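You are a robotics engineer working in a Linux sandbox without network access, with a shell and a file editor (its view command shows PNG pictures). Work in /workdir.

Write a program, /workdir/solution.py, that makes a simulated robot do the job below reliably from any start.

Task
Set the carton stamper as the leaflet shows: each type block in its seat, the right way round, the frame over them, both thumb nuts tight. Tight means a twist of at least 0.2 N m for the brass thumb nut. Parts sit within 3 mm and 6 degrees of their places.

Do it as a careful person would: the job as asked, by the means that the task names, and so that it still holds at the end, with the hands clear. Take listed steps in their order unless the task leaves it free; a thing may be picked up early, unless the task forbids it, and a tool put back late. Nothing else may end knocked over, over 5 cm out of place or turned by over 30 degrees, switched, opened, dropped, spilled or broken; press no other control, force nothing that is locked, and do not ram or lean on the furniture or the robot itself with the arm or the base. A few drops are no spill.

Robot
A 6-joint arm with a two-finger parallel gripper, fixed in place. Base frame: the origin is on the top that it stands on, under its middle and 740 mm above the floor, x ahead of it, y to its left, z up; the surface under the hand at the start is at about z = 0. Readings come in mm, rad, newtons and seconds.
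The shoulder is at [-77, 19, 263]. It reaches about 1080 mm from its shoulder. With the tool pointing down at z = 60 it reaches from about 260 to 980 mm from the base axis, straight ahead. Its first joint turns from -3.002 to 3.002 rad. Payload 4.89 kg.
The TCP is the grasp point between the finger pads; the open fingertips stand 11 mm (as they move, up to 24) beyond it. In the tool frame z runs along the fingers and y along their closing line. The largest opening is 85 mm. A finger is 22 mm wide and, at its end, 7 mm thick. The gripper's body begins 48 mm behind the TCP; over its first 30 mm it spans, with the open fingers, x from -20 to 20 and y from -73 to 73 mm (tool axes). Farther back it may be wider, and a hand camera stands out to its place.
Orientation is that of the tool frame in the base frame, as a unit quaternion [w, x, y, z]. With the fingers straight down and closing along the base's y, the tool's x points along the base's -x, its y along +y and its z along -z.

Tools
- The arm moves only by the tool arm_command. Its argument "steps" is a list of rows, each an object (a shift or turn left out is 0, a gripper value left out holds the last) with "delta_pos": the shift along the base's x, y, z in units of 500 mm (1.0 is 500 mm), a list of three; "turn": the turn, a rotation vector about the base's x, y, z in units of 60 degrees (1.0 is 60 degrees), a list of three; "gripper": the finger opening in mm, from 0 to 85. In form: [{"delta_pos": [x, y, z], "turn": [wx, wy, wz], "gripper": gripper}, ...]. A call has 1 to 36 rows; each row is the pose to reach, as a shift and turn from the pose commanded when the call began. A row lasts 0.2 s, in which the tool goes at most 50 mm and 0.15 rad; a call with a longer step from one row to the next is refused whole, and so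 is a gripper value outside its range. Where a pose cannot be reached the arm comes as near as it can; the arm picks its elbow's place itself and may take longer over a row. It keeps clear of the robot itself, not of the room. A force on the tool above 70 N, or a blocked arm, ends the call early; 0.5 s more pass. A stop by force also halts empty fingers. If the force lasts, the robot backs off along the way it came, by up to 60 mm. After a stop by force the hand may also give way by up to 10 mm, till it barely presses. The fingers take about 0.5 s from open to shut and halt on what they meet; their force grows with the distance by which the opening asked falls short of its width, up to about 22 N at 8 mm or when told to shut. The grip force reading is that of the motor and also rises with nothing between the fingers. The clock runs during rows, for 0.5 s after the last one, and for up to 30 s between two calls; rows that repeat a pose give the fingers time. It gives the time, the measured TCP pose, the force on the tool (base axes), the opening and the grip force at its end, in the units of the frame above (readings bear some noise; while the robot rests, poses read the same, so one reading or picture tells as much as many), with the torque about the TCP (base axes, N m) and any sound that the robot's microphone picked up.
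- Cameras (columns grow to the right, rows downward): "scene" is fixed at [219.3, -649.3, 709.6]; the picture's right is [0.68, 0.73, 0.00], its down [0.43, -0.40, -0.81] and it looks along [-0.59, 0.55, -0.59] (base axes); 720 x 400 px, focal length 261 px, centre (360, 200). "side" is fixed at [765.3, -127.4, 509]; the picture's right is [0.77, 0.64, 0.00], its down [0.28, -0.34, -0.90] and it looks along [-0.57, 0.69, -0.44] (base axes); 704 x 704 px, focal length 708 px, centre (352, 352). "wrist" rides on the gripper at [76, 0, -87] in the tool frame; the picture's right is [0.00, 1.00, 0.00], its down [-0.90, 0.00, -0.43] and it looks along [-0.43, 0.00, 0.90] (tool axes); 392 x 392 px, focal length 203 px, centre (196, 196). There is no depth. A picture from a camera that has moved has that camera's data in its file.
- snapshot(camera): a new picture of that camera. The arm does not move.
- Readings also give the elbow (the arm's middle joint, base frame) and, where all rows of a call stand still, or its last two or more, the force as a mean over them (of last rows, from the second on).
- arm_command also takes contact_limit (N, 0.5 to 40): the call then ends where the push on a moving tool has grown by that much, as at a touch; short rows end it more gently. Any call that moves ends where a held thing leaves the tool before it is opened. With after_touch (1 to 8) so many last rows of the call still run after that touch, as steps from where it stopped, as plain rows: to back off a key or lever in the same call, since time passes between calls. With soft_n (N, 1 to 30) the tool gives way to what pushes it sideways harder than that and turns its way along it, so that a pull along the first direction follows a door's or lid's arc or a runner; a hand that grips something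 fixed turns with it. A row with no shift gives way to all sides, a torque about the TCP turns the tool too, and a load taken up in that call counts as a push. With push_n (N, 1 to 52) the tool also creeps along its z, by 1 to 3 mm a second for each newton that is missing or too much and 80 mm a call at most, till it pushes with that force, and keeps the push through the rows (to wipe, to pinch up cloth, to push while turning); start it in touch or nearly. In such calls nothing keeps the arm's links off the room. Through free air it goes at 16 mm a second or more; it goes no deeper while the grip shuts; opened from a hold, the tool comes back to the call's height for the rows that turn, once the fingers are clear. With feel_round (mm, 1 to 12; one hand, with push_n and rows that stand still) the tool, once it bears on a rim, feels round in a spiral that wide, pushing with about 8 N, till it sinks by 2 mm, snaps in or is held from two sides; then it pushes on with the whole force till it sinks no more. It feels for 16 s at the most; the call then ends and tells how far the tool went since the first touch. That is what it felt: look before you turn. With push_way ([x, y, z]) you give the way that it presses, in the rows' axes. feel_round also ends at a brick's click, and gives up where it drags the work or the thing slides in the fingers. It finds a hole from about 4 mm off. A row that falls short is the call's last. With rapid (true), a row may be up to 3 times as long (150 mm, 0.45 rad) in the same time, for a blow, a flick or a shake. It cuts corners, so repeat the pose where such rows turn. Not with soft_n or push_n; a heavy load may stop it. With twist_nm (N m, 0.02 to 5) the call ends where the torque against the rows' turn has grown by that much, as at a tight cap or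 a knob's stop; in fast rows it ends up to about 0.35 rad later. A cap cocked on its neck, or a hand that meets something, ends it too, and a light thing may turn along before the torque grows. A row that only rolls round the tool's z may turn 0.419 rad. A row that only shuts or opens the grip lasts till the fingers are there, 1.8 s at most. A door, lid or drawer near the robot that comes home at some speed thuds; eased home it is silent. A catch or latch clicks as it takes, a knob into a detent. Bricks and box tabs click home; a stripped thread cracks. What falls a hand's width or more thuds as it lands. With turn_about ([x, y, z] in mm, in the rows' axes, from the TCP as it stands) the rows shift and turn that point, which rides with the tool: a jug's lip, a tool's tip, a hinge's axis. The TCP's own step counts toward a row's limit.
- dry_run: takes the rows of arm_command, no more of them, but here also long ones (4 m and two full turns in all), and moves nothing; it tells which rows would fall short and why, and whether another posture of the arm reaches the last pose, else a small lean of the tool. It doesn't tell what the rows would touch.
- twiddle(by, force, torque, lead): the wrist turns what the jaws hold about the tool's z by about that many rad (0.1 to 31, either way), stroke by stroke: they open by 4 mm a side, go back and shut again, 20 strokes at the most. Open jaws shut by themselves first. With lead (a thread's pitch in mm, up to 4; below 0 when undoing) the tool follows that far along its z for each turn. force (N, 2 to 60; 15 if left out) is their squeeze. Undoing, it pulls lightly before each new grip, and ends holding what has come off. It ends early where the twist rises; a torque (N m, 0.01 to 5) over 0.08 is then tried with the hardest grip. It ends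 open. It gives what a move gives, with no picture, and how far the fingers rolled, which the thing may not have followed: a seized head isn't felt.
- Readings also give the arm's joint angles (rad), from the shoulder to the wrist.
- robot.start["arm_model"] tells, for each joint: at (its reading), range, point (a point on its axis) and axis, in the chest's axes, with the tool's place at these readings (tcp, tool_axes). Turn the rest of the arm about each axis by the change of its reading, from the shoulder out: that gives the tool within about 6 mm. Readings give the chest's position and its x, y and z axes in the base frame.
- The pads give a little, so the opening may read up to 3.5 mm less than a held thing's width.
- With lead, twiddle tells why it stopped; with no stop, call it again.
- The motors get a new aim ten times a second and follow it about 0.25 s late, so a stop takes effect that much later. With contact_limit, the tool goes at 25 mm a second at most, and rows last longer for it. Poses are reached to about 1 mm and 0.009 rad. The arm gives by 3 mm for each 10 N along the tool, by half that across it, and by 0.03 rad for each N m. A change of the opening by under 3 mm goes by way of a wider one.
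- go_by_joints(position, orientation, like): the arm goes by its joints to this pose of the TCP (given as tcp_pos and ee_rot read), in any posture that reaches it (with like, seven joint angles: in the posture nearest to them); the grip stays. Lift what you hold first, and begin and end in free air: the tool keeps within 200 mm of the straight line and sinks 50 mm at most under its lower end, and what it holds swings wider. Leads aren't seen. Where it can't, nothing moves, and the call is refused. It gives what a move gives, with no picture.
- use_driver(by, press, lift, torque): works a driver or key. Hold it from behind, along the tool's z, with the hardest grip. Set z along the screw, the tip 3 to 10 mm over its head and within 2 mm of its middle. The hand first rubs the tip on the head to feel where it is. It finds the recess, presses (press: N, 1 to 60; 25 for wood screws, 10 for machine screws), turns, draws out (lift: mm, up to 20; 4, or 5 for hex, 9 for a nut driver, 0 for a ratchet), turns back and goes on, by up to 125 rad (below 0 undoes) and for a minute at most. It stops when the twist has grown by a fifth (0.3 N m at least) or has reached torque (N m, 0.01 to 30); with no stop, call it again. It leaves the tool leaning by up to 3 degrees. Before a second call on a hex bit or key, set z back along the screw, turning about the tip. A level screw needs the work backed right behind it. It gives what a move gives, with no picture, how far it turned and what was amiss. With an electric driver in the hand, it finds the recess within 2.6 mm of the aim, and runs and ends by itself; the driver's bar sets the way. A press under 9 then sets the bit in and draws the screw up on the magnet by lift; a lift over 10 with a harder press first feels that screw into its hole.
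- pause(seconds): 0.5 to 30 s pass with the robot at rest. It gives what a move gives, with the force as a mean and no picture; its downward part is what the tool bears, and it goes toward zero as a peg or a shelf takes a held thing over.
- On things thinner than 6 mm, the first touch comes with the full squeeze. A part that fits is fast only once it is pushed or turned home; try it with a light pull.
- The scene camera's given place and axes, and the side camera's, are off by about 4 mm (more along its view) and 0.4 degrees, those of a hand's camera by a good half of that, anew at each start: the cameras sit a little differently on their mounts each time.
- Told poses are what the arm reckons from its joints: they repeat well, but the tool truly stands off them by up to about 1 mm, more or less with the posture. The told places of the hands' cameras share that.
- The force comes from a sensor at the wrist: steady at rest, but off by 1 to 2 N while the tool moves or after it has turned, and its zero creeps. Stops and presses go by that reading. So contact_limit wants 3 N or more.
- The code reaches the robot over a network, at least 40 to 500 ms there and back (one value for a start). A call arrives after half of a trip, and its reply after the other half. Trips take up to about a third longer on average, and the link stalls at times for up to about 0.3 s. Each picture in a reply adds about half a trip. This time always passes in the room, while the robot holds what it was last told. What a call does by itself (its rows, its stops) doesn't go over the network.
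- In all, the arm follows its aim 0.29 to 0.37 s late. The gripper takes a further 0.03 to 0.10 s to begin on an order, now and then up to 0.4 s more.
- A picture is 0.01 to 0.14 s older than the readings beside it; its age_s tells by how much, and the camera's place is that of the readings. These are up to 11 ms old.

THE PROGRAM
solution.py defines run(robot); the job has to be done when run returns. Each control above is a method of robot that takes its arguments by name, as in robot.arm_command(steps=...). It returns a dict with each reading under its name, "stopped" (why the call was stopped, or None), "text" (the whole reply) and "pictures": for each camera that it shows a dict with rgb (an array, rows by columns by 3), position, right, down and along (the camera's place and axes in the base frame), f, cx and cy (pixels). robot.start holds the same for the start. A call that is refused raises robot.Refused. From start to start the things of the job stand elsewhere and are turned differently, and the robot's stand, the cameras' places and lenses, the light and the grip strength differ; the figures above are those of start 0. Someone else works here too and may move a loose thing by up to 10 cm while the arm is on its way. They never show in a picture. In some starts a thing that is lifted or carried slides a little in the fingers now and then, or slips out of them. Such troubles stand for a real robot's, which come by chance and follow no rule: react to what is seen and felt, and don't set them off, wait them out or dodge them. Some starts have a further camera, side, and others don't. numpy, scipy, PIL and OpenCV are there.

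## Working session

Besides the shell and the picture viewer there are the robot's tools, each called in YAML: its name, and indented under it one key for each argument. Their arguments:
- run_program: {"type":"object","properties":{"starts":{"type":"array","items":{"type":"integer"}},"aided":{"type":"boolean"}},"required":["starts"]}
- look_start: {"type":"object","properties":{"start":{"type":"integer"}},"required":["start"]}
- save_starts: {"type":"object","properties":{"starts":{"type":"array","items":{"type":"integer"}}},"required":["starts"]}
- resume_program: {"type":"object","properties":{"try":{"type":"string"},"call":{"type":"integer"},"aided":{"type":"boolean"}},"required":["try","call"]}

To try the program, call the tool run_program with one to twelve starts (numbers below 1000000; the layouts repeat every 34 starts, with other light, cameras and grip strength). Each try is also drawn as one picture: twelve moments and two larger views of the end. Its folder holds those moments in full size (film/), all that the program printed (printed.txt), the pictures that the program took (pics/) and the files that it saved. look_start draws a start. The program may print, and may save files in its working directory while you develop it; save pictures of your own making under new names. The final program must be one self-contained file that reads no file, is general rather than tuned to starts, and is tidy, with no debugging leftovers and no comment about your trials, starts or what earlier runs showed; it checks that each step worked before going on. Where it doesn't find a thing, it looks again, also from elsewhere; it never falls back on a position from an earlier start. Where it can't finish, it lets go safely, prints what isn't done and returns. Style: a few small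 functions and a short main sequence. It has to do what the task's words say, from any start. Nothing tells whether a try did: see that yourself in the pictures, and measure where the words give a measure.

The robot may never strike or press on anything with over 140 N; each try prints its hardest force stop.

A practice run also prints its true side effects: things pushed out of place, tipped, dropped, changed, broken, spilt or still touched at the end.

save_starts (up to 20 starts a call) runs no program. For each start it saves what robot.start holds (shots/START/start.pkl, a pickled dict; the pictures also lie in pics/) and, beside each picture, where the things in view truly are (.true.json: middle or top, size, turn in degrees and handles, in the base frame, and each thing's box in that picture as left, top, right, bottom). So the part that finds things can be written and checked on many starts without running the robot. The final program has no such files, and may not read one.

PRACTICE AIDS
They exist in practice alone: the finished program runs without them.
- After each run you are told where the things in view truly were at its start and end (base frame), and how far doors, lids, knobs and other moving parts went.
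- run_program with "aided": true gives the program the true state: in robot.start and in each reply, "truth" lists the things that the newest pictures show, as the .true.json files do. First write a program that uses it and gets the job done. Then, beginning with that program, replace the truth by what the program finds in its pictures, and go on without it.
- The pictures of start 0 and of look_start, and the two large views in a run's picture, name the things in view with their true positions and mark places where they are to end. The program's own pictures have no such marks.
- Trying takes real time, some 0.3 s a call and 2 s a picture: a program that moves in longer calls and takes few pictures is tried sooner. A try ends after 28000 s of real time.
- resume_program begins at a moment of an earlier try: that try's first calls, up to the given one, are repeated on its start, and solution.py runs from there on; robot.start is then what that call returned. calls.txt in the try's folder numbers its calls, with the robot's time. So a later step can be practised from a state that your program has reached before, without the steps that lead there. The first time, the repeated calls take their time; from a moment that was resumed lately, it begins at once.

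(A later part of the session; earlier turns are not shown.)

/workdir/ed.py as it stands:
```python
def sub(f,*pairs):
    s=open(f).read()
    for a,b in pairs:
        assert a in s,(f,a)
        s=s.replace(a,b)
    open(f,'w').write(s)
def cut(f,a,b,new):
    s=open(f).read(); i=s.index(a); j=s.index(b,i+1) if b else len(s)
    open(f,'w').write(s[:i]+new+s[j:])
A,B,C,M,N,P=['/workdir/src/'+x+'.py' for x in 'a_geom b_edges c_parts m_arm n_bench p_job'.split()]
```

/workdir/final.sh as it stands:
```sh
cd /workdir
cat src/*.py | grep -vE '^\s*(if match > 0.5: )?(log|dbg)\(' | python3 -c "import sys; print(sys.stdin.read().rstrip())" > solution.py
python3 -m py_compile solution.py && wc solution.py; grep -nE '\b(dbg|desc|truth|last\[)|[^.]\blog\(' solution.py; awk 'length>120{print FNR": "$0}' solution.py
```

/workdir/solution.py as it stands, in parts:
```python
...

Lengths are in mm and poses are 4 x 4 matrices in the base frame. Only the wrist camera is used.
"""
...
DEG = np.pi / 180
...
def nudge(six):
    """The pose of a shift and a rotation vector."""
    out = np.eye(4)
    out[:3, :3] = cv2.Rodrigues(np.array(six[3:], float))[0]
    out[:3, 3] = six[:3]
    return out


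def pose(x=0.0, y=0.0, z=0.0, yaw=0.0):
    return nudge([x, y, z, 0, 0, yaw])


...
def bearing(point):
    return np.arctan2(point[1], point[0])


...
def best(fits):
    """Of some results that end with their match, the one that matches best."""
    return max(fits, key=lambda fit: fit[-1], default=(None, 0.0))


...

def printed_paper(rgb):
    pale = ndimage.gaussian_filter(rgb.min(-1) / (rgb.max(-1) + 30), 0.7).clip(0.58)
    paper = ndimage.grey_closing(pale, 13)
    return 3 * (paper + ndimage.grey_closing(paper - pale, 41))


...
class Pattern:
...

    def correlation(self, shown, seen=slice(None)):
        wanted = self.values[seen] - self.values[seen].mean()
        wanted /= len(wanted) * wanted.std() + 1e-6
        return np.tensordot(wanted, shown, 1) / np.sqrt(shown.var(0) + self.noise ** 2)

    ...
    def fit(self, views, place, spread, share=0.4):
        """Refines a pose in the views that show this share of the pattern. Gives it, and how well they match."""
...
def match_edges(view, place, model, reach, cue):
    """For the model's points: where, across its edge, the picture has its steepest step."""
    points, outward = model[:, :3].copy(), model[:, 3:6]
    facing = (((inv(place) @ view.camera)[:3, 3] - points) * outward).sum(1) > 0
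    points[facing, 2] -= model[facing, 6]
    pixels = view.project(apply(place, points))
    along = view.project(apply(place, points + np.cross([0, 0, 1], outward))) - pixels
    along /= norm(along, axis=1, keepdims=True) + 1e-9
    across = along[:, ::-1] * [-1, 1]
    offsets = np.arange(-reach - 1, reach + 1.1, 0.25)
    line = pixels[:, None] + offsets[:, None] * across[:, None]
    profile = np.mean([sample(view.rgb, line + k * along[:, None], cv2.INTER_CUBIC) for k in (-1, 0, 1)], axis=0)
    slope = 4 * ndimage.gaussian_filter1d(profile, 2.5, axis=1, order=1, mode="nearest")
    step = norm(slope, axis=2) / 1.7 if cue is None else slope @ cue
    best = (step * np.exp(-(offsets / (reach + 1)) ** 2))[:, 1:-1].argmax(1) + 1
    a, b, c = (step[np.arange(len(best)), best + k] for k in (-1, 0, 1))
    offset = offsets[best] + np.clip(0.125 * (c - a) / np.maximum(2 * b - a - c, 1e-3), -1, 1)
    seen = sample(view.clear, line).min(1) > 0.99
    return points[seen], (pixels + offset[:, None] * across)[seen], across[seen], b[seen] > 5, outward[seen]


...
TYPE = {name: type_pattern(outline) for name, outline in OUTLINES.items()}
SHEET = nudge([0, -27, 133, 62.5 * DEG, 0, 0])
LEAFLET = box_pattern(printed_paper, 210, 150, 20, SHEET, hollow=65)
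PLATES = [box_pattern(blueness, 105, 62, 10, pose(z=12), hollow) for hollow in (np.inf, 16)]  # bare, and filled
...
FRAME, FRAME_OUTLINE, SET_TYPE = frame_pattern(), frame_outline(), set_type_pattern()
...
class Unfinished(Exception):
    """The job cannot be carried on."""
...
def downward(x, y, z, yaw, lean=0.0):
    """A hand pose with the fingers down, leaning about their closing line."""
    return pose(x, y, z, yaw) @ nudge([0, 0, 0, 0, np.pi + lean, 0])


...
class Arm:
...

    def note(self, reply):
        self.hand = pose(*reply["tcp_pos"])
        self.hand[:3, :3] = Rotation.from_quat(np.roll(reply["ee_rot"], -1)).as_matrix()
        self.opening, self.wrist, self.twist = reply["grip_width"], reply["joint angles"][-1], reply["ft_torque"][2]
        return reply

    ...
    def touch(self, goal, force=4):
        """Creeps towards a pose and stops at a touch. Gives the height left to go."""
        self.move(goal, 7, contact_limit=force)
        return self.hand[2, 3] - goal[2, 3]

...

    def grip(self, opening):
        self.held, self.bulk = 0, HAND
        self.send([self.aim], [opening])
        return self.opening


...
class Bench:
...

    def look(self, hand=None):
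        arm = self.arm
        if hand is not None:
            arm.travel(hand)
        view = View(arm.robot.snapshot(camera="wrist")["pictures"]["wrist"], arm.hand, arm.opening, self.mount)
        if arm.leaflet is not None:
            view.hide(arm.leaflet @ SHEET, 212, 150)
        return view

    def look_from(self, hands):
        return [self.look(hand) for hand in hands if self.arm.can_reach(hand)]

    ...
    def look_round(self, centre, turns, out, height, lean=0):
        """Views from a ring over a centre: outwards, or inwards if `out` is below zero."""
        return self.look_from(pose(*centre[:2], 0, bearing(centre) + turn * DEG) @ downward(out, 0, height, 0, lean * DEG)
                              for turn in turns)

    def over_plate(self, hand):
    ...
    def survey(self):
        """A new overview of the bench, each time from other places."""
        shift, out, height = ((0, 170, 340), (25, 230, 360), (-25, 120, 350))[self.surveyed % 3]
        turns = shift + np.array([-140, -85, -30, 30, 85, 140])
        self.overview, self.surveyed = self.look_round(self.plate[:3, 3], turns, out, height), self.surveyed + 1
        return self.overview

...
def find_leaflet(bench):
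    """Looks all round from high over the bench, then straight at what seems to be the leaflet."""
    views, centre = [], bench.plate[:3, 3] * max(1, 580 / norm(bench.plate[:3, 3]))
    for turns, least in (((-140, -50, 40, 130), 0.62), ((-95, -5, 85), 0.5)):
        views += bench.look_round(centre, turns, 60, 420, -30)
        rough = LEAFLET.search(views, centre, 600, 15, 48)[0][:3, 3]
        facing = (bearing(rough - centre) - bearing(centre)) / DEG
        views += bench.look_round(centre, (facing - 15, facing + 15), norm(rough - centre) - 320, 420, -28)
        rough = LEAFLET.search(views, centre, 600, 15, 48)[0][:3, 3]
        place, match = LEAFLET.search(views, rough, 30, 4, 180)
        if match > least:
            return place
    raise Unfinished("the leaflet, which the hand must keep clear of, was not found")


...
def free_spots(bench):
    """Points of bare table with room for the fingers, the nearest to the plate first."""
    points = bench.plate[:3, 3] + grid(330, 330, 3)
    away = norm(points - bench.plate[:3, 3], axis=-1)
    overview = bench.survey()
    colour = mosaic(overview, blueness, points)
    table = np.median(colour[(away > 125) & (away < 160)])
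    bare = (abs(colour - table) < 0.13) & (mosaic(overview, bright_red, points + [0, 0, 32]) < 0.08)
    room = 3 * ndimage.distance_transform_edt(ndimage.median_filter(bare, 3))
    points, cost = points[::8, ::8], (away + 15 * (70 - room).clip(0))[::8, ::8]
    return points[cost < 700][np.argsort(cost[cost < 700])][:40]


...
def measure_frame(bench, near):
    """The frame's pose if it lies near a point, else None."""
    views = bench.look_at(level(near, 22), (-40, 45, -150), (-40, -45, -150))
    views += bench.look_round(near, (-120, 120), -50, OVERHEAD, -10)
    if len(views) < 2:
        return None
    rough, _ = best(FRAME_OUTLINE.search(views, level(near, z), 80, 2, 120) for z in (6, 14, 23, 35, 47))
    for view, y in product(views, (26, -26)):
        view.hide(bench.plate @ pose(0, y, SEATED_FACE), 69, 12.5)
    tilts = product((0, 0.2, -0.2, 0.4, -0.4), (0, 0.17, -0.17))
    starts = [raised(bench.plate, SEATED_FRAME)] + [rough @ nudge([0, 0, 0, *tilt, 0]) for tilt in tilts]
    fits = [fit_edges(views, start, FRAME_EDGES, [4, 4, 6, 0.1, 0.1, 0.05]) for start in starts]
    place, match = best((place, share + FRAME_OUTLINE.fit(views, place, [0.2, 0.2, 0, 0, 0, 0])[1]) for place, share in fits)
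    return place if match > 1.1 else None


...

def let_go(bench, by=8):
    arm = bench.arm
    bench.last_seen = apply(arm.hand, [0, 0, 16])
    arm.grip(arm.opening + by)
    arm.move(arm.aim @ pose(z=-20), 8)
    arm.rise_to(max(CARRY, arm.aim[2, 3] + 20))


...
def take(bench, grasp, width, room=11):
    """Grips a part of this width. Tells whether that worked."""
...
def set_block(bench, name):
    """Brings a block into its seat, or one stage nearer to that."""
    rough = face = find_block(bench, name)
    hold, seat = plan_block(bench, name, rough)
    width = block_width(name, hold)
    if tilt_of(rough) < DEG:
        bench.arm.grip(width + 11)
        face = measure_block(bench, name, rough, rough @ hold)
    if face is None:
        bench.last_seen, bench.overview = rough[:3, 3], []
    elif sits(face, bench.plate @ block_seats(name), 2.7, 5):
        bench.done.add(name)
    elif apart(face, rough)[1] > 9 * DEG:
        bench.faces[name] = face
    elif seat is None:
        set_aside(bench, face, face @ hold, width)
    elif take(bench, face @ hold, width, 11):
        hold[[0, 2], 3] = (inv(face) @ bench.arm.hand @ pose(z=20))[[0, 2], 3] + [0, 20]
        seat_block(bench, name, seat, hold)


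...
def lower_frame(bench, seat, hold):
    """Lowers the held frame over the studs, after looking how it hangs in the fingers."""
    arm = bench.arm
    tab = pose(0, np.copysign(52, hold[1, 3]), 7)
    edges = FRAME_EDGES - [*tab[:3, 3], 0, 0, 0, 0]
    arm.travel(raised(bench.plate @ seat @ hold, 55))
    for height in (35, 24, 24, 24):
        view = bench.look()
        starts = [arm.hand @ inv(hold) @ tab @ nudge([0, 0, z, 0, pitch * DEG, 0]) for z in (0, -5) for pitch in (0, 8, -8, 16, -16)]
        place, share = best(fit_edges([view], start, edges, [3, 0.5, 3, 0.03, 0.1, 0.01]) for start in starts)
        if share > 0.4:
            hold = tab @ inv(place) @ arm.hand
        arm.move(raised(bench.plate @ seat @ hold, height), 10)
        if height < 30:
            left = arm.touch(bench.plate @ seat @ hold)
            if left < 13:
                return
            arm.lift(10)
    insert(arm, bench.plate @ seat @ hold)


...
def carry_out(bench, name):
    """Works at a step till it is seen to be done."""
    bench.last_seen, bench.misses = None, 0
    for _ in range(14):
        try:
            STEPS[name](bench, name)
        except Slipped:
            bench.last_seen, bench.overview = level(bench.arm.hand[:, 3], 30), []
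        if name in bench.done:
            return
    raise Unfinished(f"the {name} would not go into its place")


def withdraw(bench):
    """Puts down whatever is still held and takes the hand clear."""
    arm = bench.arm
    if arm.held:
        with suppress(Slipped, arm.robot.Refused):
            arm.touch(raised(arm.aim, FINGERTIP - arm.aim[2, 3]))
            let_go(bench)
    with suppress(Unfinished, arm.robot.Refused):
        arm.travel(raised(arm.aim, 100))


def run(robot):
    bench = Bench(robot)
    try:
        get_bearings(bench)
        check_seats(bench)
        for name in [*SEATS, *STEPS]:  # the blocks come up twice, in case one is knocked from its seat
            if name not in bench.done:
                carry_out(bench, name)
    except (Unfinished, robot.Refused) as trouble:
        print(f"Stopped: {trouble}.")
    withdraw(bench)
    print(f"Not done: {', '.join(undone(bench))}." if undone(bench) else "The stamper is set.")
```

```bash
cd /workdir && python3 - <<'E'
from ed import *
sub(A,('''Lengths are in mm and poses''','''Each part is looked for, measured, gripped, placed and looked at again; `run` at the end holds the main sequence.
Lengths are in mm and poses'''),
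('''def printed_paper(rgb):
''','''def printed_paper(rgb):
    """White areas, the more so where they bear print."""
'''),
('''    def correlation(self, shown, seen=slice(None)):
''','''    def correlation(self, shown, seen=slice(None)):
        """How well the values shown at the points match, up to 1."""
'''))
sub(B,('''    best = (step * np.exp(-(offsets / (reach + 1)) ** 2))[:, 1:-1].argmax(1) + 1
    a, b, c = (step[np.arange(len(best)), best + k] for k in (-1, 0, 1))
    offset = offsets[best] +''','''    peak = (step * np.exp(-(offsets / (reach + 1)) ** 2))[:, 1:-1].argmax(1) + 1
    a, b, c = (step[np.arange(len(peak)), peak + k] for k in (-1, 0, 1))
    offset = offsets[peak] +'''))
sub(C,('''SHEET = nudge([0, -27, 133, 62.5 * DEG, 0, 0])
''','''SHEET = nudge([0, -27, 133, 62.5 * DEG, 0, 0])  # the leaflet's sloping page, from its foot
'''))
sub(M,('''    def note(self, reply):
''','''    def note(self, reply):
        """Keeps a reply's readings."""
'''),('''    def grip(self, opening):
''','''    def grip(self, opening):
        """Opens or shuts the fingers. Gives the opening reached."""
'''))
sub(N,('''        return self.look_from(pose(*centre[:2], 0, bearing(centre) + turn * DEG) @ downward(out, 0, height, 0, lean * DEG)
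                              for turn in turns)
''','''        hand = downward(out, 0, height, 0, lean * DEG)
        return self.look_from(pose(*centre[:2], 0, bearing(centre) + turn * DEG) @ hand for turn in turns)
'''),
('''    place, match = best((place, share + FRAME_OUTLINE.fit(views, place, [0.2, 0.2, 0, 0, 0, 0])[1]) for place, share in fits)
''','''    place, match = best((place, share + FRAME_OUTLINE.fit(views, place, [0.2, 0.2, 0, 0, 0, 0])[1])
                        for place, share in fits)
'''),
('''    def look(self, hand=None):
''','''    def look(self, hand=None):
        """A view from a hand pose, or from where the hand is; the parts pictured on the leaflet are left out."""
'''))
sub(P,('''        starts = [arm.hand @ inv(hold) @ tab @ nudge([0, 0, z, 0, pitch * DEG, 0]) for z in (0, -5) for pitch in (0, 8, -8, 16, -16)]
''','''        starts = [arm.hand @ inv(hold) @ tab @ nudge([0, 0, z, 0, pitch * DEG, 0])
                  for z, pitch in product((0, -5), (0, 8, -8, 16, -16))]
'''),
('''def let_go(bench, by=8):
''','''def let_go(bench, by=8):
    """Opens the fingers a little and draws them up off a part."""
'''),
('''            left = arm.touch(bench.plate @ seat @ hold)
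            log('frame left', left)
            if left < 13:
''','''            short = arm.touch(bench.plate @ seat @ hold)
            log('frame left', short)
            if short < 13:
'''),
("suppress(Unfinished, arm.robot.Refused)","suppress(Unfinished, Slipped, arm.robot.Refused)"),
("take(bench, face @ hold, width, 11)","take(bench, face @ hold, width)"),
('''def run(robot):
''','''def run(robot):
    """Does the leaflet's steps in their order."""
'''),
('''raise Unfinished(f"the {name} would not go into its place")''','''raise Unfinished(f"the part '{name}' would not go into its place")'''))
sub(N,('''        views += bench.look_round(centre, turns, 60, 420, -30)
        rough''','''        views += bench.look_round(centre, turns, 60, 420, -30)
        if not views:
            continue
        rough'''),
('''    overview = bench.survey()
    colour''','''    overview = bench.survey() or [bench.look()]
    colour'''))
E
sh final.sh; cp solution.py old/final_048.py; tail -75 solution.py
```

```text
 1354  8478 63864 solution.py
def start_nut(bench, top, hand):
    """Carries the gripped nut to its stud and sets it on the thread."""
    arm = bench.arm
    goal = raised(hand, STARTED_NUT - SEATED_NUT) @ pose(-apply(inv(arm.hand), top[:3, 3])[0])
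    arm.rise_to(max(CARRY, arm.aim[2, 3] + 25))
    track_plate(bench, hand)
    arm.travel(raised(bench.plate @ goal, 25))
    insert(arm, bench.plate @ goal)
    let_go(bench, NUT_OPENING - arm.opening)
    bench.overview = []


def set_nut(bench, name):
    """Tightens a nut that is on its stud, or brings one a stage nearer to that."""
    top, seat = find_nut(bench), pose(STUDS[name], 0, SEATED_NUT)
    hand = min((seat @ downward(0, 0, 16, turn) for turn in (0, np.pi)),
               key=lambda hand: abs(bench.arm.wrist_angle(bench.plate @ hand)))
    x, y, rise = apply(inv(bench.plate @ seat), top[:3, 3])
    if np.hypot(x, y) < 3 and rise < 8.5 and tilt_of(top) < DEG:
        if tighten_nut(bench, seat, hand, rise):
            bench.done.add(name)
        return
    grasp = reachable(bench, nut_grasps(bench, top))[0]
    if tilt_of(top) > DEG or grasp[2, 2] > -0.999:
        set_aside(bench, top, grasp, NUT_WIDTH)
    elif take(bench, grasp, NUT_WIDTH, 12):
        start_nut(bench, top, hand)


# ---------------------------------------------------------------- the job

STEPS = {**dict.fromkeys(SEATS, set_block), "frame": set_frame, **dict.fromkeys(STUDS, set_nut)}


def undone(bench):
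    return [name for name in STEPS if name not in bench.done]


def carry_out(bench, name):
    """Works at a step till it is seen to be done."""
    bench.last_seen, bench.misses = None, 0
    for _ in range(14):
        try:
            STEPS[name](bench, name)
        except Slipped:
            bench.last_seen, bench.overview = level(bench.arm.hand[:, 3], 30), []
        if name in bench.done:
            return
    raise Unfinished(f"the part '{name}' would not go into its place")


def withdraw(bench):
    """Puts down whatever is still held and takes the hand clear."""
    arm = bench.arm
    if arm.held:
        with suppress(Slipped, arm.robot.Refused):
            arm.touch(raised(arm.aim, FINGERTIP - arm.aim[2, 3]))
            let_go(bench)
    with suppress(Unfinished, Slipped, arm.robot.Refused):
        arm.travel(raised(arm.aim, 100))


def run(robot):
    """Does the leaflet's steps in their order."""
    bench = Bench(robot)
    try:
        get_bearings(bench)
        check_seats(bench)
        for name in [*SEATS, *STEPS]:  # the blocks come up twice, in case one is knocked from its seat
            if name not in bench.done:
                carry_out(bench, name)
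    except (Unfinished, robot.Refused) as trouble:
        print(f"Stopped: {trouble}.")
    withdraw(bench)
    print(f"Not done: {', '.join(undone(bench))}." if undone(bench) else "The stamper is set.")
```

run_program:
  starts: [1001,1202,1403,1604,1805]

```text
start 1001: the program ran to its end; ended at 1588 s after 1014 calls; force stops 0; side effects: none; picture: runs/048_start1001/film.png
truly, at the start (base frame, mm): steel stamp plate middle [221.0, 451.0, 19.0], turned 93.0 degrees; arrows block middle [117.0, 711.0, 21.0], turned 117.0 degrees; letter t block middle [373.0, 654.0, 16.0], turned -149.0 degrees; letter o block middle [175.0, 612.0, 21.0], turned 88.0 degrees; letter l block middle [220.0, 757.0, 21.0], turned -1.0 degrees; figure five block middle [249.0, 602.0, 21.0], turned -108.0 degrees; figure three block middle [179.0, 708.0, 21.0], turned 88.0 degrees; figure seven block middle [390.0, 773.0, 16.0], turned -29.0 degrees; figure two block middle [99.0, 623.0, 21.0], turned 103.0 degrees; figure four block middle [245.0, 706.0, 21.0], turned 88.0 degrees; silver clamping frame middle [164.0, 200.0, 27.0], turned 94.0 degrees; brass thumb nut middle [269.0, 145.0, 15.0], turned 167.0 degrees; brass thumb nut middle [397.0, 314.0, 7.0], turned -44.0 degrees; carton stamper leaflet middle [-77.0, 412.0, 133.0], turned 92.0 degrees
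truly, at the end (base frame, mm): steel stamp plate middle [219.0, 450.0, 19.0], turned 93.0 degrees; arrows block middle [195.0, 405.0, 28.0], turned 94.0 degrees; letter t block middle [193.0, 448.0, 28.0], turned 93.0 degrees; letter o block middle [192.0, 477.0, 28.0], turned 93.0 degrees; letter l block middle [190.0, 506.0, 28.0], turned 93.0 degrees; figure five block middle [248.0, 393.0, 28.0], turned 93.0 degrees; figure three block middle [246.0, 422.0, 28.0], turned 93.0 degrees; figure seven block middle [245.0, 451.0, 28.0], turned 93.0 degrees; figure two block middle [243.0, 480.0, 28.0], turned 93.0 degrees; figure four block middle [242.0, 509.0, 28.0], turned 93.0 degrees; silver clamping frame middle [220.0, 449.0, 30.0], turned 93.0 degrees; brass thumb nut middle [224.0, 361.0, 32.0], turned 47.0 degrees; brass thumb nut middle [214.0, 539.0, 32.0], turned 46.0 degrees; wooden parts board middle [202.0, 203.0, 9.0], turned 94.0 degrees; figure one block middle [177.0, 660.0, 21.0], turned 88.0 degrees; wooden type tray middle [178.0, 684.0, 6.0], turned 88.0 degrees
The stamper is set.

start 1202: the program ran to its end; ended at 1473 s after 948 calls; force stops 0; side effects: none; picture: runs/048_start1202/film.png
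truly, at the start (base frame, mm): steel stamp plate middle [269.0, 457.0, 19.0], turned -98.0 degrees; arrows block middle [122.0, 736.0, 21.0], turned 90.0 degrees; letter t block middle [450.0, 567.0, 16.0], turned -36.0 degrees; letter o block middle [188.0, 616.0, 21.0], turned 90.0 degrees; letter l block middle [188.0, 760.0, 21.0], turned 90.0 degrees; figure five block middle [254.0, 616.0, 21.0], turned 90.0 degrees; figure three block middle [188.0, 712.0, 21.0], turned 90.0 degrees; figure seven block middle [237.0, 736.0, 21.0], turned -164.0 degrees; figure two block middle [153.0, 454.0, 16.0], turned -13.0 degrees; figure four block middle [370.0, 715.0, 16.0], turned -61.0 degrees; silver clamping frame middle [154.0, 203.0, 27.0], turned 97.0 degrees; brass thumb nut middle [381.0, 201.0, 7.0], turned 5.0 degrees; brass thumb nut middle [239.0, 310.0, 15.0], turned 16.0 degrees; wooden parts board middle [192.0, 207.0, 9.0], turned 97.0 degrees
truly, at the end (base frame, mm): steel stamp plate middle [268.0, 457.0, 19.0], turned -98.0 degrees; arrows block middle [300.0, 496.0, 28.0], turned -98.0 degrees; letter t block middle [294.0, 454.0, 28.0], turned -98.0 degrees; letter o block middle [290.0, 425.0, 28.0], turned 82.0 degrees; letter l block middle [286.0, 396.0, 28.0], turned -98.0 degrees; figure five block middle [251.0, 517.0, 28.0], turned -98.0 degrees; figure three block middle [247.0, 489.0, 28.0], turned -98.0 degrees; figure seven block middle [242.0, 460.0, 28.0], turned -98.0 degrees; figure two block middle [238.0, 431.0, 28.0], turned -98.0 degrees; figure four block middle [234.0, 404.0, 28.0], turned -98.0 degrees; silver clamping frame middle [269.0, 457.0, 30.0], turned 82.0 degrees; brass thumb nut middle [256.0, 369.0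, 32.0], turned 92.0 degrees; brass thumb nut middle [281.0, 545.0, 32.0], turned -12.0 degrees; figure one block middle [188.0, 664.0, 21.0], turned 90.0 degrees; wooden type tray middle [188.0, 688.0, 6.0], turned 90.0 degrees
The stamper is set.

start 1403: the program ran to its end; ended at 1774 s after 1211 calls; force stops 0; side effects: none; picture: runs/048_start1403/film.png
truly, at the start (base frame, mm): steel stamp plate middle [219.0, 433.0, 19.0], turned 170.0 degrees; arrows block middle [122.0, 736.0, 21.0], turned 90.0 degrees; letter t block middle [254.0, 664.0, 21.0], turned 90.0 degrees; letter o block middle [165.0, 564.0, 16.0], turned -179.0 degrees; letter l block middle [188.0, 760.0, 21.0], turned 90.0 degrees; figure five block middle [254.0, 616.0, 21.0], turned 90.0 degrees; figure three block middle [188.0, 712.0, 21.0], turned 90.0 degrees; figure seven block middle [266.0, 738.0, 21.0], turned -151.0 degrees; figure two block middle [67.0, 560.0, 16.0], turned 109.0 degrees; figure four block middle [386.0, 709.0, 16.0], turned -180.0 degrees; silver clamping frame middle [160.0, 210.0, 27.0], turned 90.0 degrees; brass thumb nut middle [395.0, 175.0, 7.0], turned -122.0 degrees; brass thumb nut middle [398.0, 333.0, 7.0], turned -92.0 degrees
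truly, at the end (base frame, mm): steel stamp plate middle [218.0, 431.0, 19.0], turned 169.0 degrees; arrows block middle [255.0, 396.0, 28.0], turned 169.0 degrees; letter t block middle [213.0, 405.0, 28.0], turned 169.0 degrees; letter o block middle [185.0, 411.0, 28.0], turned 169.0 degrees; letter l block middle [157.0, 416.0, 28.0], turned 169.0 degrees; figure five block middle [280.0, 444.0, 28.0], turned 169.0 degrees; figure three block middle [251.0, 450.0, 28.0], turned 169.0 degrees; figure seven block middle [223.0, 456.0, 28.0], turned 169.0 degrees; figure two block middle [194.0, 461.0, 28.0], turned 169.0 degrees; figure four block middle [167.0, 467.0, 28.0], turned 169.0 degrees; silver clamping frame middle [218.0, 431.0, 30.0], turned 168.0 degrees; brass thumb nut middle [131.0, 448.0, 32.0], turned -106.0 degrees; brass thumb nut middle [306.0, 413.0, 32.0], turned -108.0 degrees; figure one block middle [188.0, 664.0, 21.0], turned 90.0 degrees; wooden type tray middle [188.0, 688.0, 6.0], turned 90.0 degrees; wooden parts board middle [198.0, 210.0, 9.0], turned 90.0 degrees
The stamper is set.

start 1604: the program ran to its end; ended at 2124 s after 1197 calls; force stops 0; side effects: none; picture: runs/048_start1604/film.png
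truly, at the start (base frame, mm): steel stamp plate middle [371.0, 432.0, 19.0], turned -158.0 degrees; arrows block middle [116.0, 750.0, 21.0], turned 90.0 degrees; letter t block middle [248.0, 678.0, 21.0], turned 90.0 degrees; letter o block middle [181.0, 630.0, 21.0], turned 90.0 degrees; letter l block middle [182.0, 774.0, 21.0], turned 90.0 degrees; figure five block middle [400.0, 582.0, 16.0], turned -83.0 degrees; figure three block middle [182.0, 726.0, 21.0], turned 90.0 degrees; figure seven block middle [248.0, 774.0, 21.0], turned 90.0 degrees; figure two block middle [61.0, 465.0, 16.0], turned -124.0 degrees; figure four block middle [248.0, 726.0, 21.0], turned 90.0 degrees; silver clamping frame middle [162.0, 210.0, 27.0], turned 90.0 degrees; brass thumb nut middle [302.0, 159.0, 10.0], turned -10.0 degrees; brass thumb nut middle [292.0, 298.0, 15.0], turned 140.0 degrees; carton stamper leaflet middle [-104.0, 441.0, 133.0], turned 96.0 degrees; figure one block middle [182.0, 678.0, 21.0], turned 90.0 degrees
truly, at the end (base frame, mm): steel stamp plate middle [371.0, 431.0, 19.0], turned -158.0 degrees; arrows block middle [421.0, 424.0, 28.0], turned -158.0 degrees; letter t block middle [380.0, 407.0, 28.0], turned -158.0 degrees; letter o block middle [354.0, 396.0, 28.0], turned -158.0 degrees; letter l block middle [327.0, 386.0, 28.0], turned -158.0 degrees; figure five block middle [415.0, 477.0, 28.0], turned -158.0 degrees; figure three block middle [388.0, 466.0, 28.0], turned -158.0 degrees; figure seven block middle [361.0, 455.0, 28.0], turned -158.0 degrees; figure two block middle [334.0, 444.0, 28.0], turned -158.0 degrees; figure four block middle [308.0, 434.0, 28.0], turned -158.0 degrees; silver clamping frame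 middle [371.0, 432.0, 30.0], turned 22.0 degrees; brass thumb nut middle [453.0, 465.0, 32.0], turned 169.0 degrees; brass thumb nut middle [288.0, 398.0, 32.0], turned 105.0 degrees
The stamper is set.

start 1805: the program ran to its end; ended at 1235 s after 916 calls; force stops 0; side effects: none; picture: runs/048_start1805/film.png
truly, at the start (base frame, mm): steel stamp plate middle [183.0, 438.0, 19.0], turned 156.0 degrees; arrows block middle [124.0, 736.0, 21.0], turned 90.0 degrees; letter t block middle [256.0, 664.0, 21.0], turned 90.0 degrees; letter o block middle [190.0, 616.0, 21.0], turned 90.0 degrees; letter l block middle [190.0, 760.0, 21.0], turned 90.0 degrees; figure five block middle [342.0, 625.0, 16.0], turned 145.0 degrees; figure three block middle [190.0, 712.0, 21.0], turned 90.0 degrees; figure seven block middle [413.0, 749.0, 16.0], turned -154.0 degrees; figure two block middle [124.0, 616.0, 21.0], turned 90.0 degrees; figure four block middle [237.0, 708.0, 21.0], turned 5.0 degrees; silver clamping frame middle [162.0, 210.0, 27.0], turned 90.0 degrees; brass thumb nut middle [355.0, 162.0, 7.0], turned 65.0 degrees; brass thumb nut middle [272.0, 293.0, 15.0], turned -163.0 degrees; wooden parts board middle [200.0, 210.0, 9.0], turned 90.0 degrees; figure one block middle [190.0, 664.0, 21.0], turned 90.0 degrees; wooden type tray middle [190.0, 688.0, 6.0], turned 90.0 degrees
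truly, at the end (base frame, mm): steel stamp plate middle [183.0, 438.0, 19.0], turned 157.0 degrees; arrows block middle [212.0, 396.0, 28.0], turned 157.0 degrees; letter t block middle [173.0, 414.0, 28.0], turned 157.0 degrees; letter o block middle [146.0, 425.0, 28.0], turned 157.0 degrees; letter l block middle [120.0, 437.0, 28.0], turned 157.0 degrees; figure five block middle [247.0, 438.0, 28.0], turned 157.0 degrees; figure three block middle [220.0, 450.0, 28.0], turned 156.0 degrees; figure seven block middle [193.0, 461.0, 28.0], turned 157.0 degrees; figure two block middle [167.0, 472.0, 28.0], turned 157.0 degrees; figure four block middle [140.0, 485.0, 28.0], turned 157.0 degrees; silver clamping frame middle [183.0, 437.0, 30.0], turned 157.0 degrees; brass thumb nut middle [101.0, 473.0, 32.0], turned -126.0 degrees; brass thumb nut middle [264.0, 402.0, 32.0], turned 16.0 degrees; figure one block middle [190.0, 664.0, 21.0], turned 90.0 degrees; wooden type tray middle [190.0, 688.0, 6.0], turned 90.0 degrees; wooden parts board middle [200.0, 210.0, 9.0], turned 90.0 degrees
The stamper is set.
```

```bash
cd /workdir; ls runs/048_start1001 runs/048_start1001/film; head -c 300 runs/048_start1001/printed.txt; ls runs/048_start1001/pics | tail -4
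```

```text
runs/048_start1001:
calls.txt
film
film.png
pics
printed.txt
solution.py

runs/048_start1001/film:
00_0s.png
01_46s.png
02_101s.png
03_158s.png
04_247s.png
05_380s.png
06_528s.png
07_693s.png
08_858s.png
09_1057s.png
10_1306s.png
11_1588s.png
The stamper is set.
913_wrist.json
913_wrist.png
916_wrist.json
916_wrist.png
```

```bash
cd /workdir && cmp solution.py old/final_048.py && wc -l solution.py && ls runs | tail -8
```

```text
1354 solution.py
047_start67
047_start71
047_start76
048_start1001
048_start1202
048_start1403
048_start1604
048_start1805
```

View /workdir/runs/048_start1403/film.png

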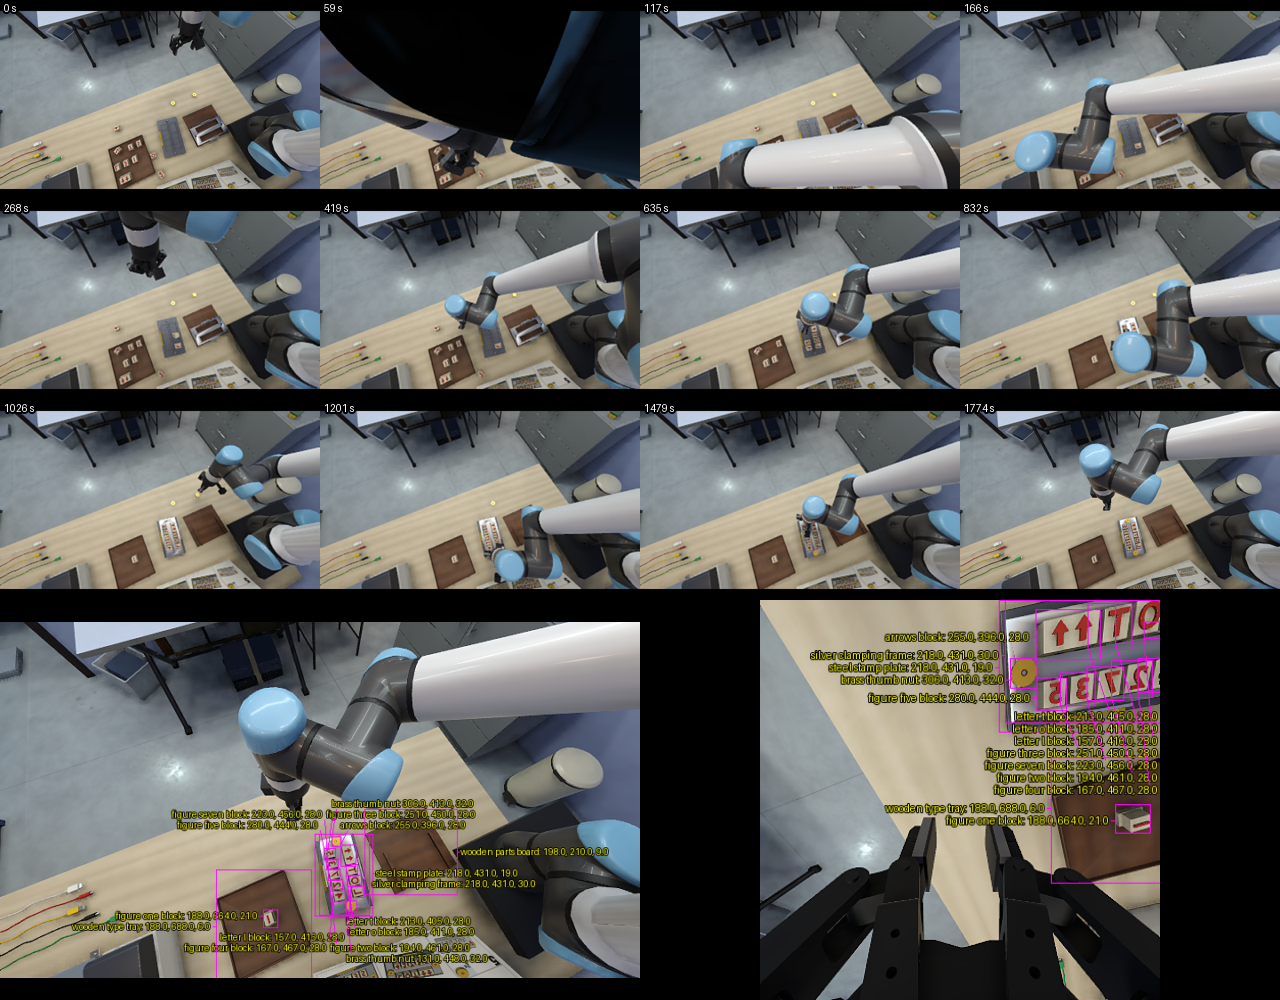

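run_program:
  starts: [2006,2207,2408,2609,2810]

```text
start 2006: the program ran to its end; ended at 1431 s after 961 calls; force stops 0; side effects: none; picture: runs/049_start2006/film.png
truly, at the start (base frame, mm): steel stamp plate middle [235.0, 474.0, 19.0], turned 162.0 degrees; arrows block middle [124.0, 736.0, 21.0], turned 90.0 degrees; letter t block middle [256.0, 664.0, 21.0], turned 90.0 degrees; letter o block middle [198.0, 614.0, 21.0], turned 3.0 degrees; letter l block middle [190.0, 760.0, 21.0], turned 90.0 degrees; figure five block middle [445.0, 610.0, 16.0], turned 66.0 degrees; figure three block middle [190.0, 712.0, 21.0], turned 90.0 degrees; figure seven block middle [422.0, 713.0, 16.0], turned -7.0 degrees; figure two block middle [124.0, 616.0, 21.0], turned 90.0 degrees; figure four block middle [256.0, 712.0, 21.0], turned 90.0 degrees; silver clamping frame middle [164.0, 211.0, 27.0], turned 89.0 degrees; brass thumb nut middle [306.0, 205.0, 8.0], turned -60.0 degrees; brass thumb nut middle [351.0, 342.0, 7.0], turned 53.0 degrees; wooden parts board middle [202.0, 210.0, 9.0], turned 89.0 degrees; figure one block middle [190.0, 664.0, 21.0], turned 90.0 degrees
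truly, at the end (base frame, mm): steel stamp plate middle [234.0, 474.0, 19.0], turned 162.0 degrees; arrows block middle [267.0, 436.0, 28.0], turned 162.0 degrees; letter t block middle [226.0, 449.0, 28.0], turned 162.0 degrees; letter o block middle [199.0, 458.0, 28.0], turned -18.0 degrees; letter l block middle [171.0, 467.0, 28.0], turned 162.0 degrees; figure five block middle [297.0, 480.0, 28.0], turned 162.0 degrees; figure three block middle [270.0, 489.0, 28.0], turned 162.0 degrees; figure seven block middle [242.0, 498.0, 28.0], turned 162.0 degrees; figure two block middle [214.0, 507.0, 28.0], turned 162.0 degrees; figure four block middle [187.0, 516.0, 28.0], turned 162.0 degrees; silver clamping frame middle [234.0, 473.0, 30.0], turned 163.0 degrees; brass thumb nut middle [149.0, 501.0, 32.0], turned -133.0 degrees; brass thumb nut middle [318.0, 446.0, 32.0], turned -127.0 degrees; figure one block middle [190.0, 664.0, 21.0], turned 90.0 degrees; wooden type tray middle [190.0, 688.0, 6.0], turned 90.0 degrees; wooden parts board middle [202.0, 211.0, 9.0], turned 89.0 degrees
The stamper is set.

start 2207: the program ran to its end; ended at 1257 s after 926 calls; force stops 0; side effects: none; picture: runs/049_start2207/film.png
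truly, at the start (base frame, mm): steel stamp plate middle [309.0, 479.0, 19.0], turned -169.0 degrees; arrows block middle [107.0, 685.0, 21.0], turned -95.0 degrees; letter t block middle [415.0, 620.0, 16.0], turned 149.0 degrees; letter o block middle [183.0, 622.0, 21.0], turned 94.0 degrees; letter l block middle [173.0, 766.0, 21.0], turned 94.0 degrees; figure five block middle [249.0, 627.0, 21.0], turned 94.0 degrees; figure three block middle [177.0, 718.0, 21.0], turned 94.0 degrees; figure seven block middle [239.0, 771.0, 21.0], turned 94.0 degrees; figure two block middle [68.0, 428.0, 16.0], turned 137.0 degrees; figure four block middle [340.0, 709.0, 16.0], turned -25.0 degrees; silver clamping frame middle [162.0, 210.0, 27.0], turned 90.0 degrees; brass thumb nut middle [348.0, 244.0, 7.0], turned -148.0 degrees; brass thumb nut middle [395.0, 323.0, 7.0], turned -139.0 degrees; carton stamper leaflet middle [-104.0, 479.0, 133.0], turned 83.0 degrees; figure one block middle [180.0, 670.0, 21.0], turned 94.0 degrees; wooden type tray middle [178.0, 694.0, 6.0], turned 94.0 degrees
truly, at the end (base frame, mm): steel stamp plate middle [308.0, 479.0, 19.0], turned -169.0 degrees; arrows block middle [355.0, 461.0, 28.0], turned -169.0 degrees; letter t block middle [313.0, 454.0, 28.0], turned -169.0 degrees; letter o block middle [285.0, 448.0, 28.0], turned -169.0 degrees; letter l block middle [256.0, 443.0, 28.0], turned -169.0 degrees; figure five block middle [360.0, 515.0, 28.0], turned -169.0 degrees; figure three block middle [332.0, 509.0, 28.0], turned -169.0 degrees; figure seven block middle [303.0, 504.0, 28.0], turned -169.0 degrees; figure two block middle [275.0, 499.0, 28.0], turned -169.0 degrees; figure four block middle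 [247.0, 493.0, 28.0], turned -169.0 degrees; silver clamping frame middle [308.0, 478.0, 30.0], turned 11.0 degrees; brass thumb nut middle [395.0, 496.0, 32.0], turned -144.0 degrees; brass thumb nut middle [221.0, 462.0, 32.0], turned -132.0 degrees; figure one block middle [180.0, 670.0, 21.0], turned 94.0 degrees; wooden type tray middle [178.0, 694.0, 6.0], turned 94.0 degrees
The stamper is set.

start 2408: the program ran to its end; ended at 1425 s after 900 calls; force stops 0; side effects: none; picture: runs/049_start2408/film.png
truly, at the start (base frame, mm): steel stamp plate middle [387.0, 472.0, 19.0], turned -171.0 degrees; arrows block middle [111.0, 728.0, 21.0], turned -180.0 degrees; letter t block middle [444.0, 630.0, 16.0], turned 146.0 degrees; letter o block middle [172.0, 626.0, 21.0], turned 86.0 degrees; letter l block middle [182.0, 770.0, 21.0], turned 86.0 degrees; figure five block middle [244.0, 540.0, 16.0], turned 0.0 degrees; figure three block middle [179.0, 722.0, 21.0], turned 86.0 degrees; figure seven block middle [391.0, 730.0, 16.0], turned -105.0 degrees; figure two block middle [171.0, 556.0, 16.0], turned 75.0 degrees; figure four block middle [248.0, 747.0, 21.0], turned -162.0 degrees; silver clamping frame middle [155.0, 200.0, 27.0], turned 96.0 degrees; brass thumb nut middle [393.0, 160.0, 7.0], turned 27.0 degrees; brass thumb nut middle [348.0, 263.0, 7.0], turned 28.0 degrees; figure one block middle [175.0, 674.0, 21.0], turned 86.0 degrees; wooden type tray middle [177.0, 698.0, 6.0], turned 86.0 degrees; wooden parts board middle [193.0, 204.0, 9.0], turned 96.0 degrees
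truly, at the end (base frame, mm): steel stamp plate middle [387.0, 472.0, 19.0], turned -171.0 degrees; arrows block middle [434.0, 452.0, 28.0], turned -171.0 degrees; letter t block middle [391.0, 446.0, 28.0], turned -171.0 degrees; letter o block middle [362.0, 442.0, 28.0], turned 8.0 degrees; letter l block middle [334.0, 437.0, 28.0], turned -172.0 degrees; figure five block middle [440.0, 506.0, 28.0], turned -171.0 degrees; figure three block middle [412.0, 502.0, 28.0], turned -171.0 degrees; figure seven block middle [383.0, 497.0, 28.0], turned -172.0 degrees; figure two block middle [355.0, 493.0, 28.0], turned -172.0 degrees; figure four block middle [326.0, 489.0, 28.0], turned -171.0 degrees; silver clamping frame middle [387.0, 471.0, 30.0], turned 9.0 degrees; brass thumb nut middle [299.0, 458.0, 32.0], turned 46.0 degrees; brass thumb nut middle [475.0, 485.0, 32.0], turned 31.0 degrees
The stamper is set.

start 2609: the program ran to its end; ended at 1357 s after 998 calls; force stops 0; side effects: none; picture: runs/049_start2609/film.png
truly, at the start (base frame, mm): steel stamp plate middle [218.0, 449.0, 19.0], turned 93.0 degrees; arrows block middle [175.0, 619.0, 21.0], turned 63.0 degrees; letter t block middle [214.0, 754.0, 21.0], turned 180.0 degrees; letter o block middle [262.0, 688.0, 21.0], turned 180.0 degrees; letter l block middle [118.0, 688.0, 21.0], turned 180.0 degrees; figure five block middle [380.0, 603.0, 16.0], turned -8.0 degrees; figure three block middle [166.0, 688.0, 21.0], turned 180.0 degrees; figure seven block middle [118.0, 754.0, 21.0], turned 180.0 degrees; figure two block middle [104.0, 543.0, 16.0], turned 56.0 degrees; figure four block middle [333.0, 753.0, 16.0], turned -86.0 degrees; silver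 clamping frame middle [162.0, 210.0, 27.0], turned 90.0 degrees; brass thumb nut middle [244.0, 132.0, 15.0], turned -80.0 degrees; brass thumb nut middle [348.0, 362.0, 7.0], turned -131.0 degrees; carton stamper leaflet middle [-89.0, 493.0, 133.0], turned 80.0 degrees
truly, at the end (base frame, mm): steel stamp plate middle [217.0, 449.0, 19.0], turned 93.0 degrees; arrows block middle [194.0, 404.0, 28.0], turned 94.0 degrees; letter t block middle [191.0, 447.0, 28.0], turned 93.0 degrees; letter o block middle [190.0, 476.0, 28.0], turned 93.0 degrees; letter l block middle [188.0, 505.0, 28.0], turned 93.0 degrees; figure five block middle [246.0, 392.0, 28.0], turned 93.0 degrees; figure three block middle [244.0, 421.0, 28.0], turned 93.0 degrees; figure seven block middle [242.0, 450.0, 28.0], turned 93.0 degrees; figure two block middle [241.0, 480.0, 28.0], turned 93.0 degrees; figure four block middle [240.0, 508.0, 28.0], turned 93.0 degrees; silver clamping frame middle [217.0, 449.0, 30.0], turned 93.0 degrees; brass thumb nut middle [222.0, 360.0, 32.0], turned -10.0 degrees; brass thumb nut middle [212.0, 538.0, 32.0], turned -108.0 degrees; wooden parts board middle [200.0, 210.0, 9.0], turned 90.0 degrees; figure one block middle [214.0, 688.0, 21.0], turned 180.0 degrees; wooden type tray middle [190.0, 688.0, 6.0], turned 180.0 degrees
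The stamper is set.

start 2810: the program ran to its end; ended at 1456 s after 969 calls; force stops 0; side effects: none; picture: runs/049_start2810/film.png
truly, at the start (base frame, mm): steel stamp plate middle [172.0, 446.0, 19.0], turned 37.0 degrees; arrows block middle [124.0, 736.0, 21.0], turned 90.0 degrees; letter t block middle [256.0, 664.0, 21.0], turned 90.0 degrees; letter o block middle [190.0, 616.0, 21.0], turned 90.0 degrees; letter l block middle [190.0, 760.0, 21.0], turned 90.0 degrees; figure five block middle [340.0, 582.0, 16.0], turned -18.0 degrees; figure three block middle [190.0, 712.0, 21.0], turned 90.0 degrees; figure seven block middle [323.0, 777.0, 16.0], turned -36.0 degrees; figure two block middle [131.0, 623.0, 21.0], turned -104.0 degrees; figure four block middle [256.0, 712.0, 21.0], turned 90.0 degrees; silver clamping frame middle [162.0, 210.0, 27.0], turned 90.0 degrees; brass thumb nut middle [306.0, 137.0, 8.0], turned -4.0 degrees; brass thumb nut middle [304.0, 285.0, 8.0], turned -14.0 degrees; figure one block middle [190.0, 664.0, 21.0], turned 90.0 degrees; wooden parts board middle [200.0, 210.0, 9.0], turned 90.0 degrees
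truly, at the end (base frame, mm): steel stamp plate middle [172.0, 446.0, 19.0], turned 38.0 degrees; arrows block middle [122.0, 440.0, 28.0], turned 37.0 degrees; letter t block middle [156.0, 466.0, 28.0], turned 37.0 degrees; letter o block middle [180.0, 484.0, 28.0], turned -143.0 degrees; letter l block middle [202.0, 501.0, 28.0], turned 38.0 degrees; figure five block middle [142.0, 390.0, 28.0], turned 37.0 degrees; figure three block middle [165.0, 407.0, 28.0], turned 38.0 degrees; figure seven block middle [187.0, 425.0, 28.0], turned 38.0 degrees; figure two block middle [210.0, 443.0, 28.0], turned 37.0 degrees; figure four block middle [234.0, 460.0, 28.0], turned 38.0 degrees; silver clamping frame middle [172.0, 445.0, 30.0], turned 38.0 degrees; brass thumb nut middle [102.0, 392.0, 32.0], turned -166.0 degrees; brass thumb nut middle [243.0, 500.0, 32.0], turned 13.0 degrees; figure one block middle [190.0, 664.0, 21.0], turned 90.0 degrees; wooden parts board middle [201.0, 211.0, 9.0], turned 90.0 degrees; wooden type tray middle [190.0, 688.0, 6.0], turned 90.0 degrees
The stamper is set.
```

```bash
cd /workdir && ls runs/048_start1403 && cat runs/048_start1403/printed.txt | head && head -30 runs/048_start1403/calls.txt | cut -c1-260 && ls runs/048_start1403/pics | wc -l && cat drops.py | head -40 && cat rep.sh
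```

```text
calls.txt
film
film.png
pics
printed.txt
solution.py
The stamper is set.
1 2.0 s arm_command
2 2.1 s dry_run
3 3.7 s arm_command
4 3.8 s snapshot
5 4.6 s dry_run
6 9.8 s arm_command
7 9.9 s snapshot
8 10.6 s dry_run
9 15.8 s arm_command
10 20.9 s arm_command
11 21.0 s snapshot
12 21.8 s dry_run
13 28.7 s arm_command
14 28.8 s snapshot
15 30.6 s arm_command
16 30.7 s snapshot
17 32.5 s arm_command
18 32.6 s snapshot
19 33.1 s dry_run
20 39.6 s arm_command
21 39.8 s snapshot
22 39.9 s dry_run
23 44.1 s arm_command
24 44.2 s snapshot
25 44.3 s dry_run
26 48.5 s arm_command
27 48.6 s snapshot
28 48.8 s dry_run
29 52.9 s arm_command
30 53.0 s snapshot
410
DROPS={'O':1,'arrows':1,'2':1,'5':1,'frame':3,'first thumb nut':1,'second thumb nut':1}
_send,_carry=Arm.send,carry_out
CUR=[None,None]
def carry_out(bench,what,*a):
    CUR[0]=what
    if CUR[1] is None: CUR[1]=np.random.default_rng(int(abs(bench.plate[0,3])*100))
    return _carry(bench,what,*a)
def send(self,poses,grips=(),**o):
    rng=CUR[1]
    if self.held and not o and DROPS.get(CUR[0]) and len(poses)>4 and abs(poses[0][2,3]-poses[-1][2,3])<5 and rng.random()<.8:
        DROPS[CUR[0]]-=1; k=rng.integers(1,len(poses)); w=self.held; self.held=0; self.bulk=HAND
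        poses=(poses+poses[-1:]*2)[:k+2]
        _send(self,poses,[0]*k+[w+8]*2); _send(self,[self.aim],[0])
        raise Slipped
    return _send(self,poses,grips,**o)
Arm.send=send
for d in /workdir/runs/$1_start*; do echo "== ${d##*start} feel $(grep -c 'feel from' $d/log.txt) strokes $(grep -c stroke $d/log.txt) tries $(grep -c -- ' -- ' $d/log.txt) borne $(grep borne $d/log.txt | awk '{printf "%s ",$4}') grip $(grep pull $d/log.txt | tail -1 | awk "{print \$NF}") left $(grep 'frame left' $d/log.txt | awk '{printf "%s ",$5}')"; grep -E '!!|STOP' $d/log.txt | grep -v 'left the tool' | tr -s ' ' | cut -c1-${2:-90}; done
```

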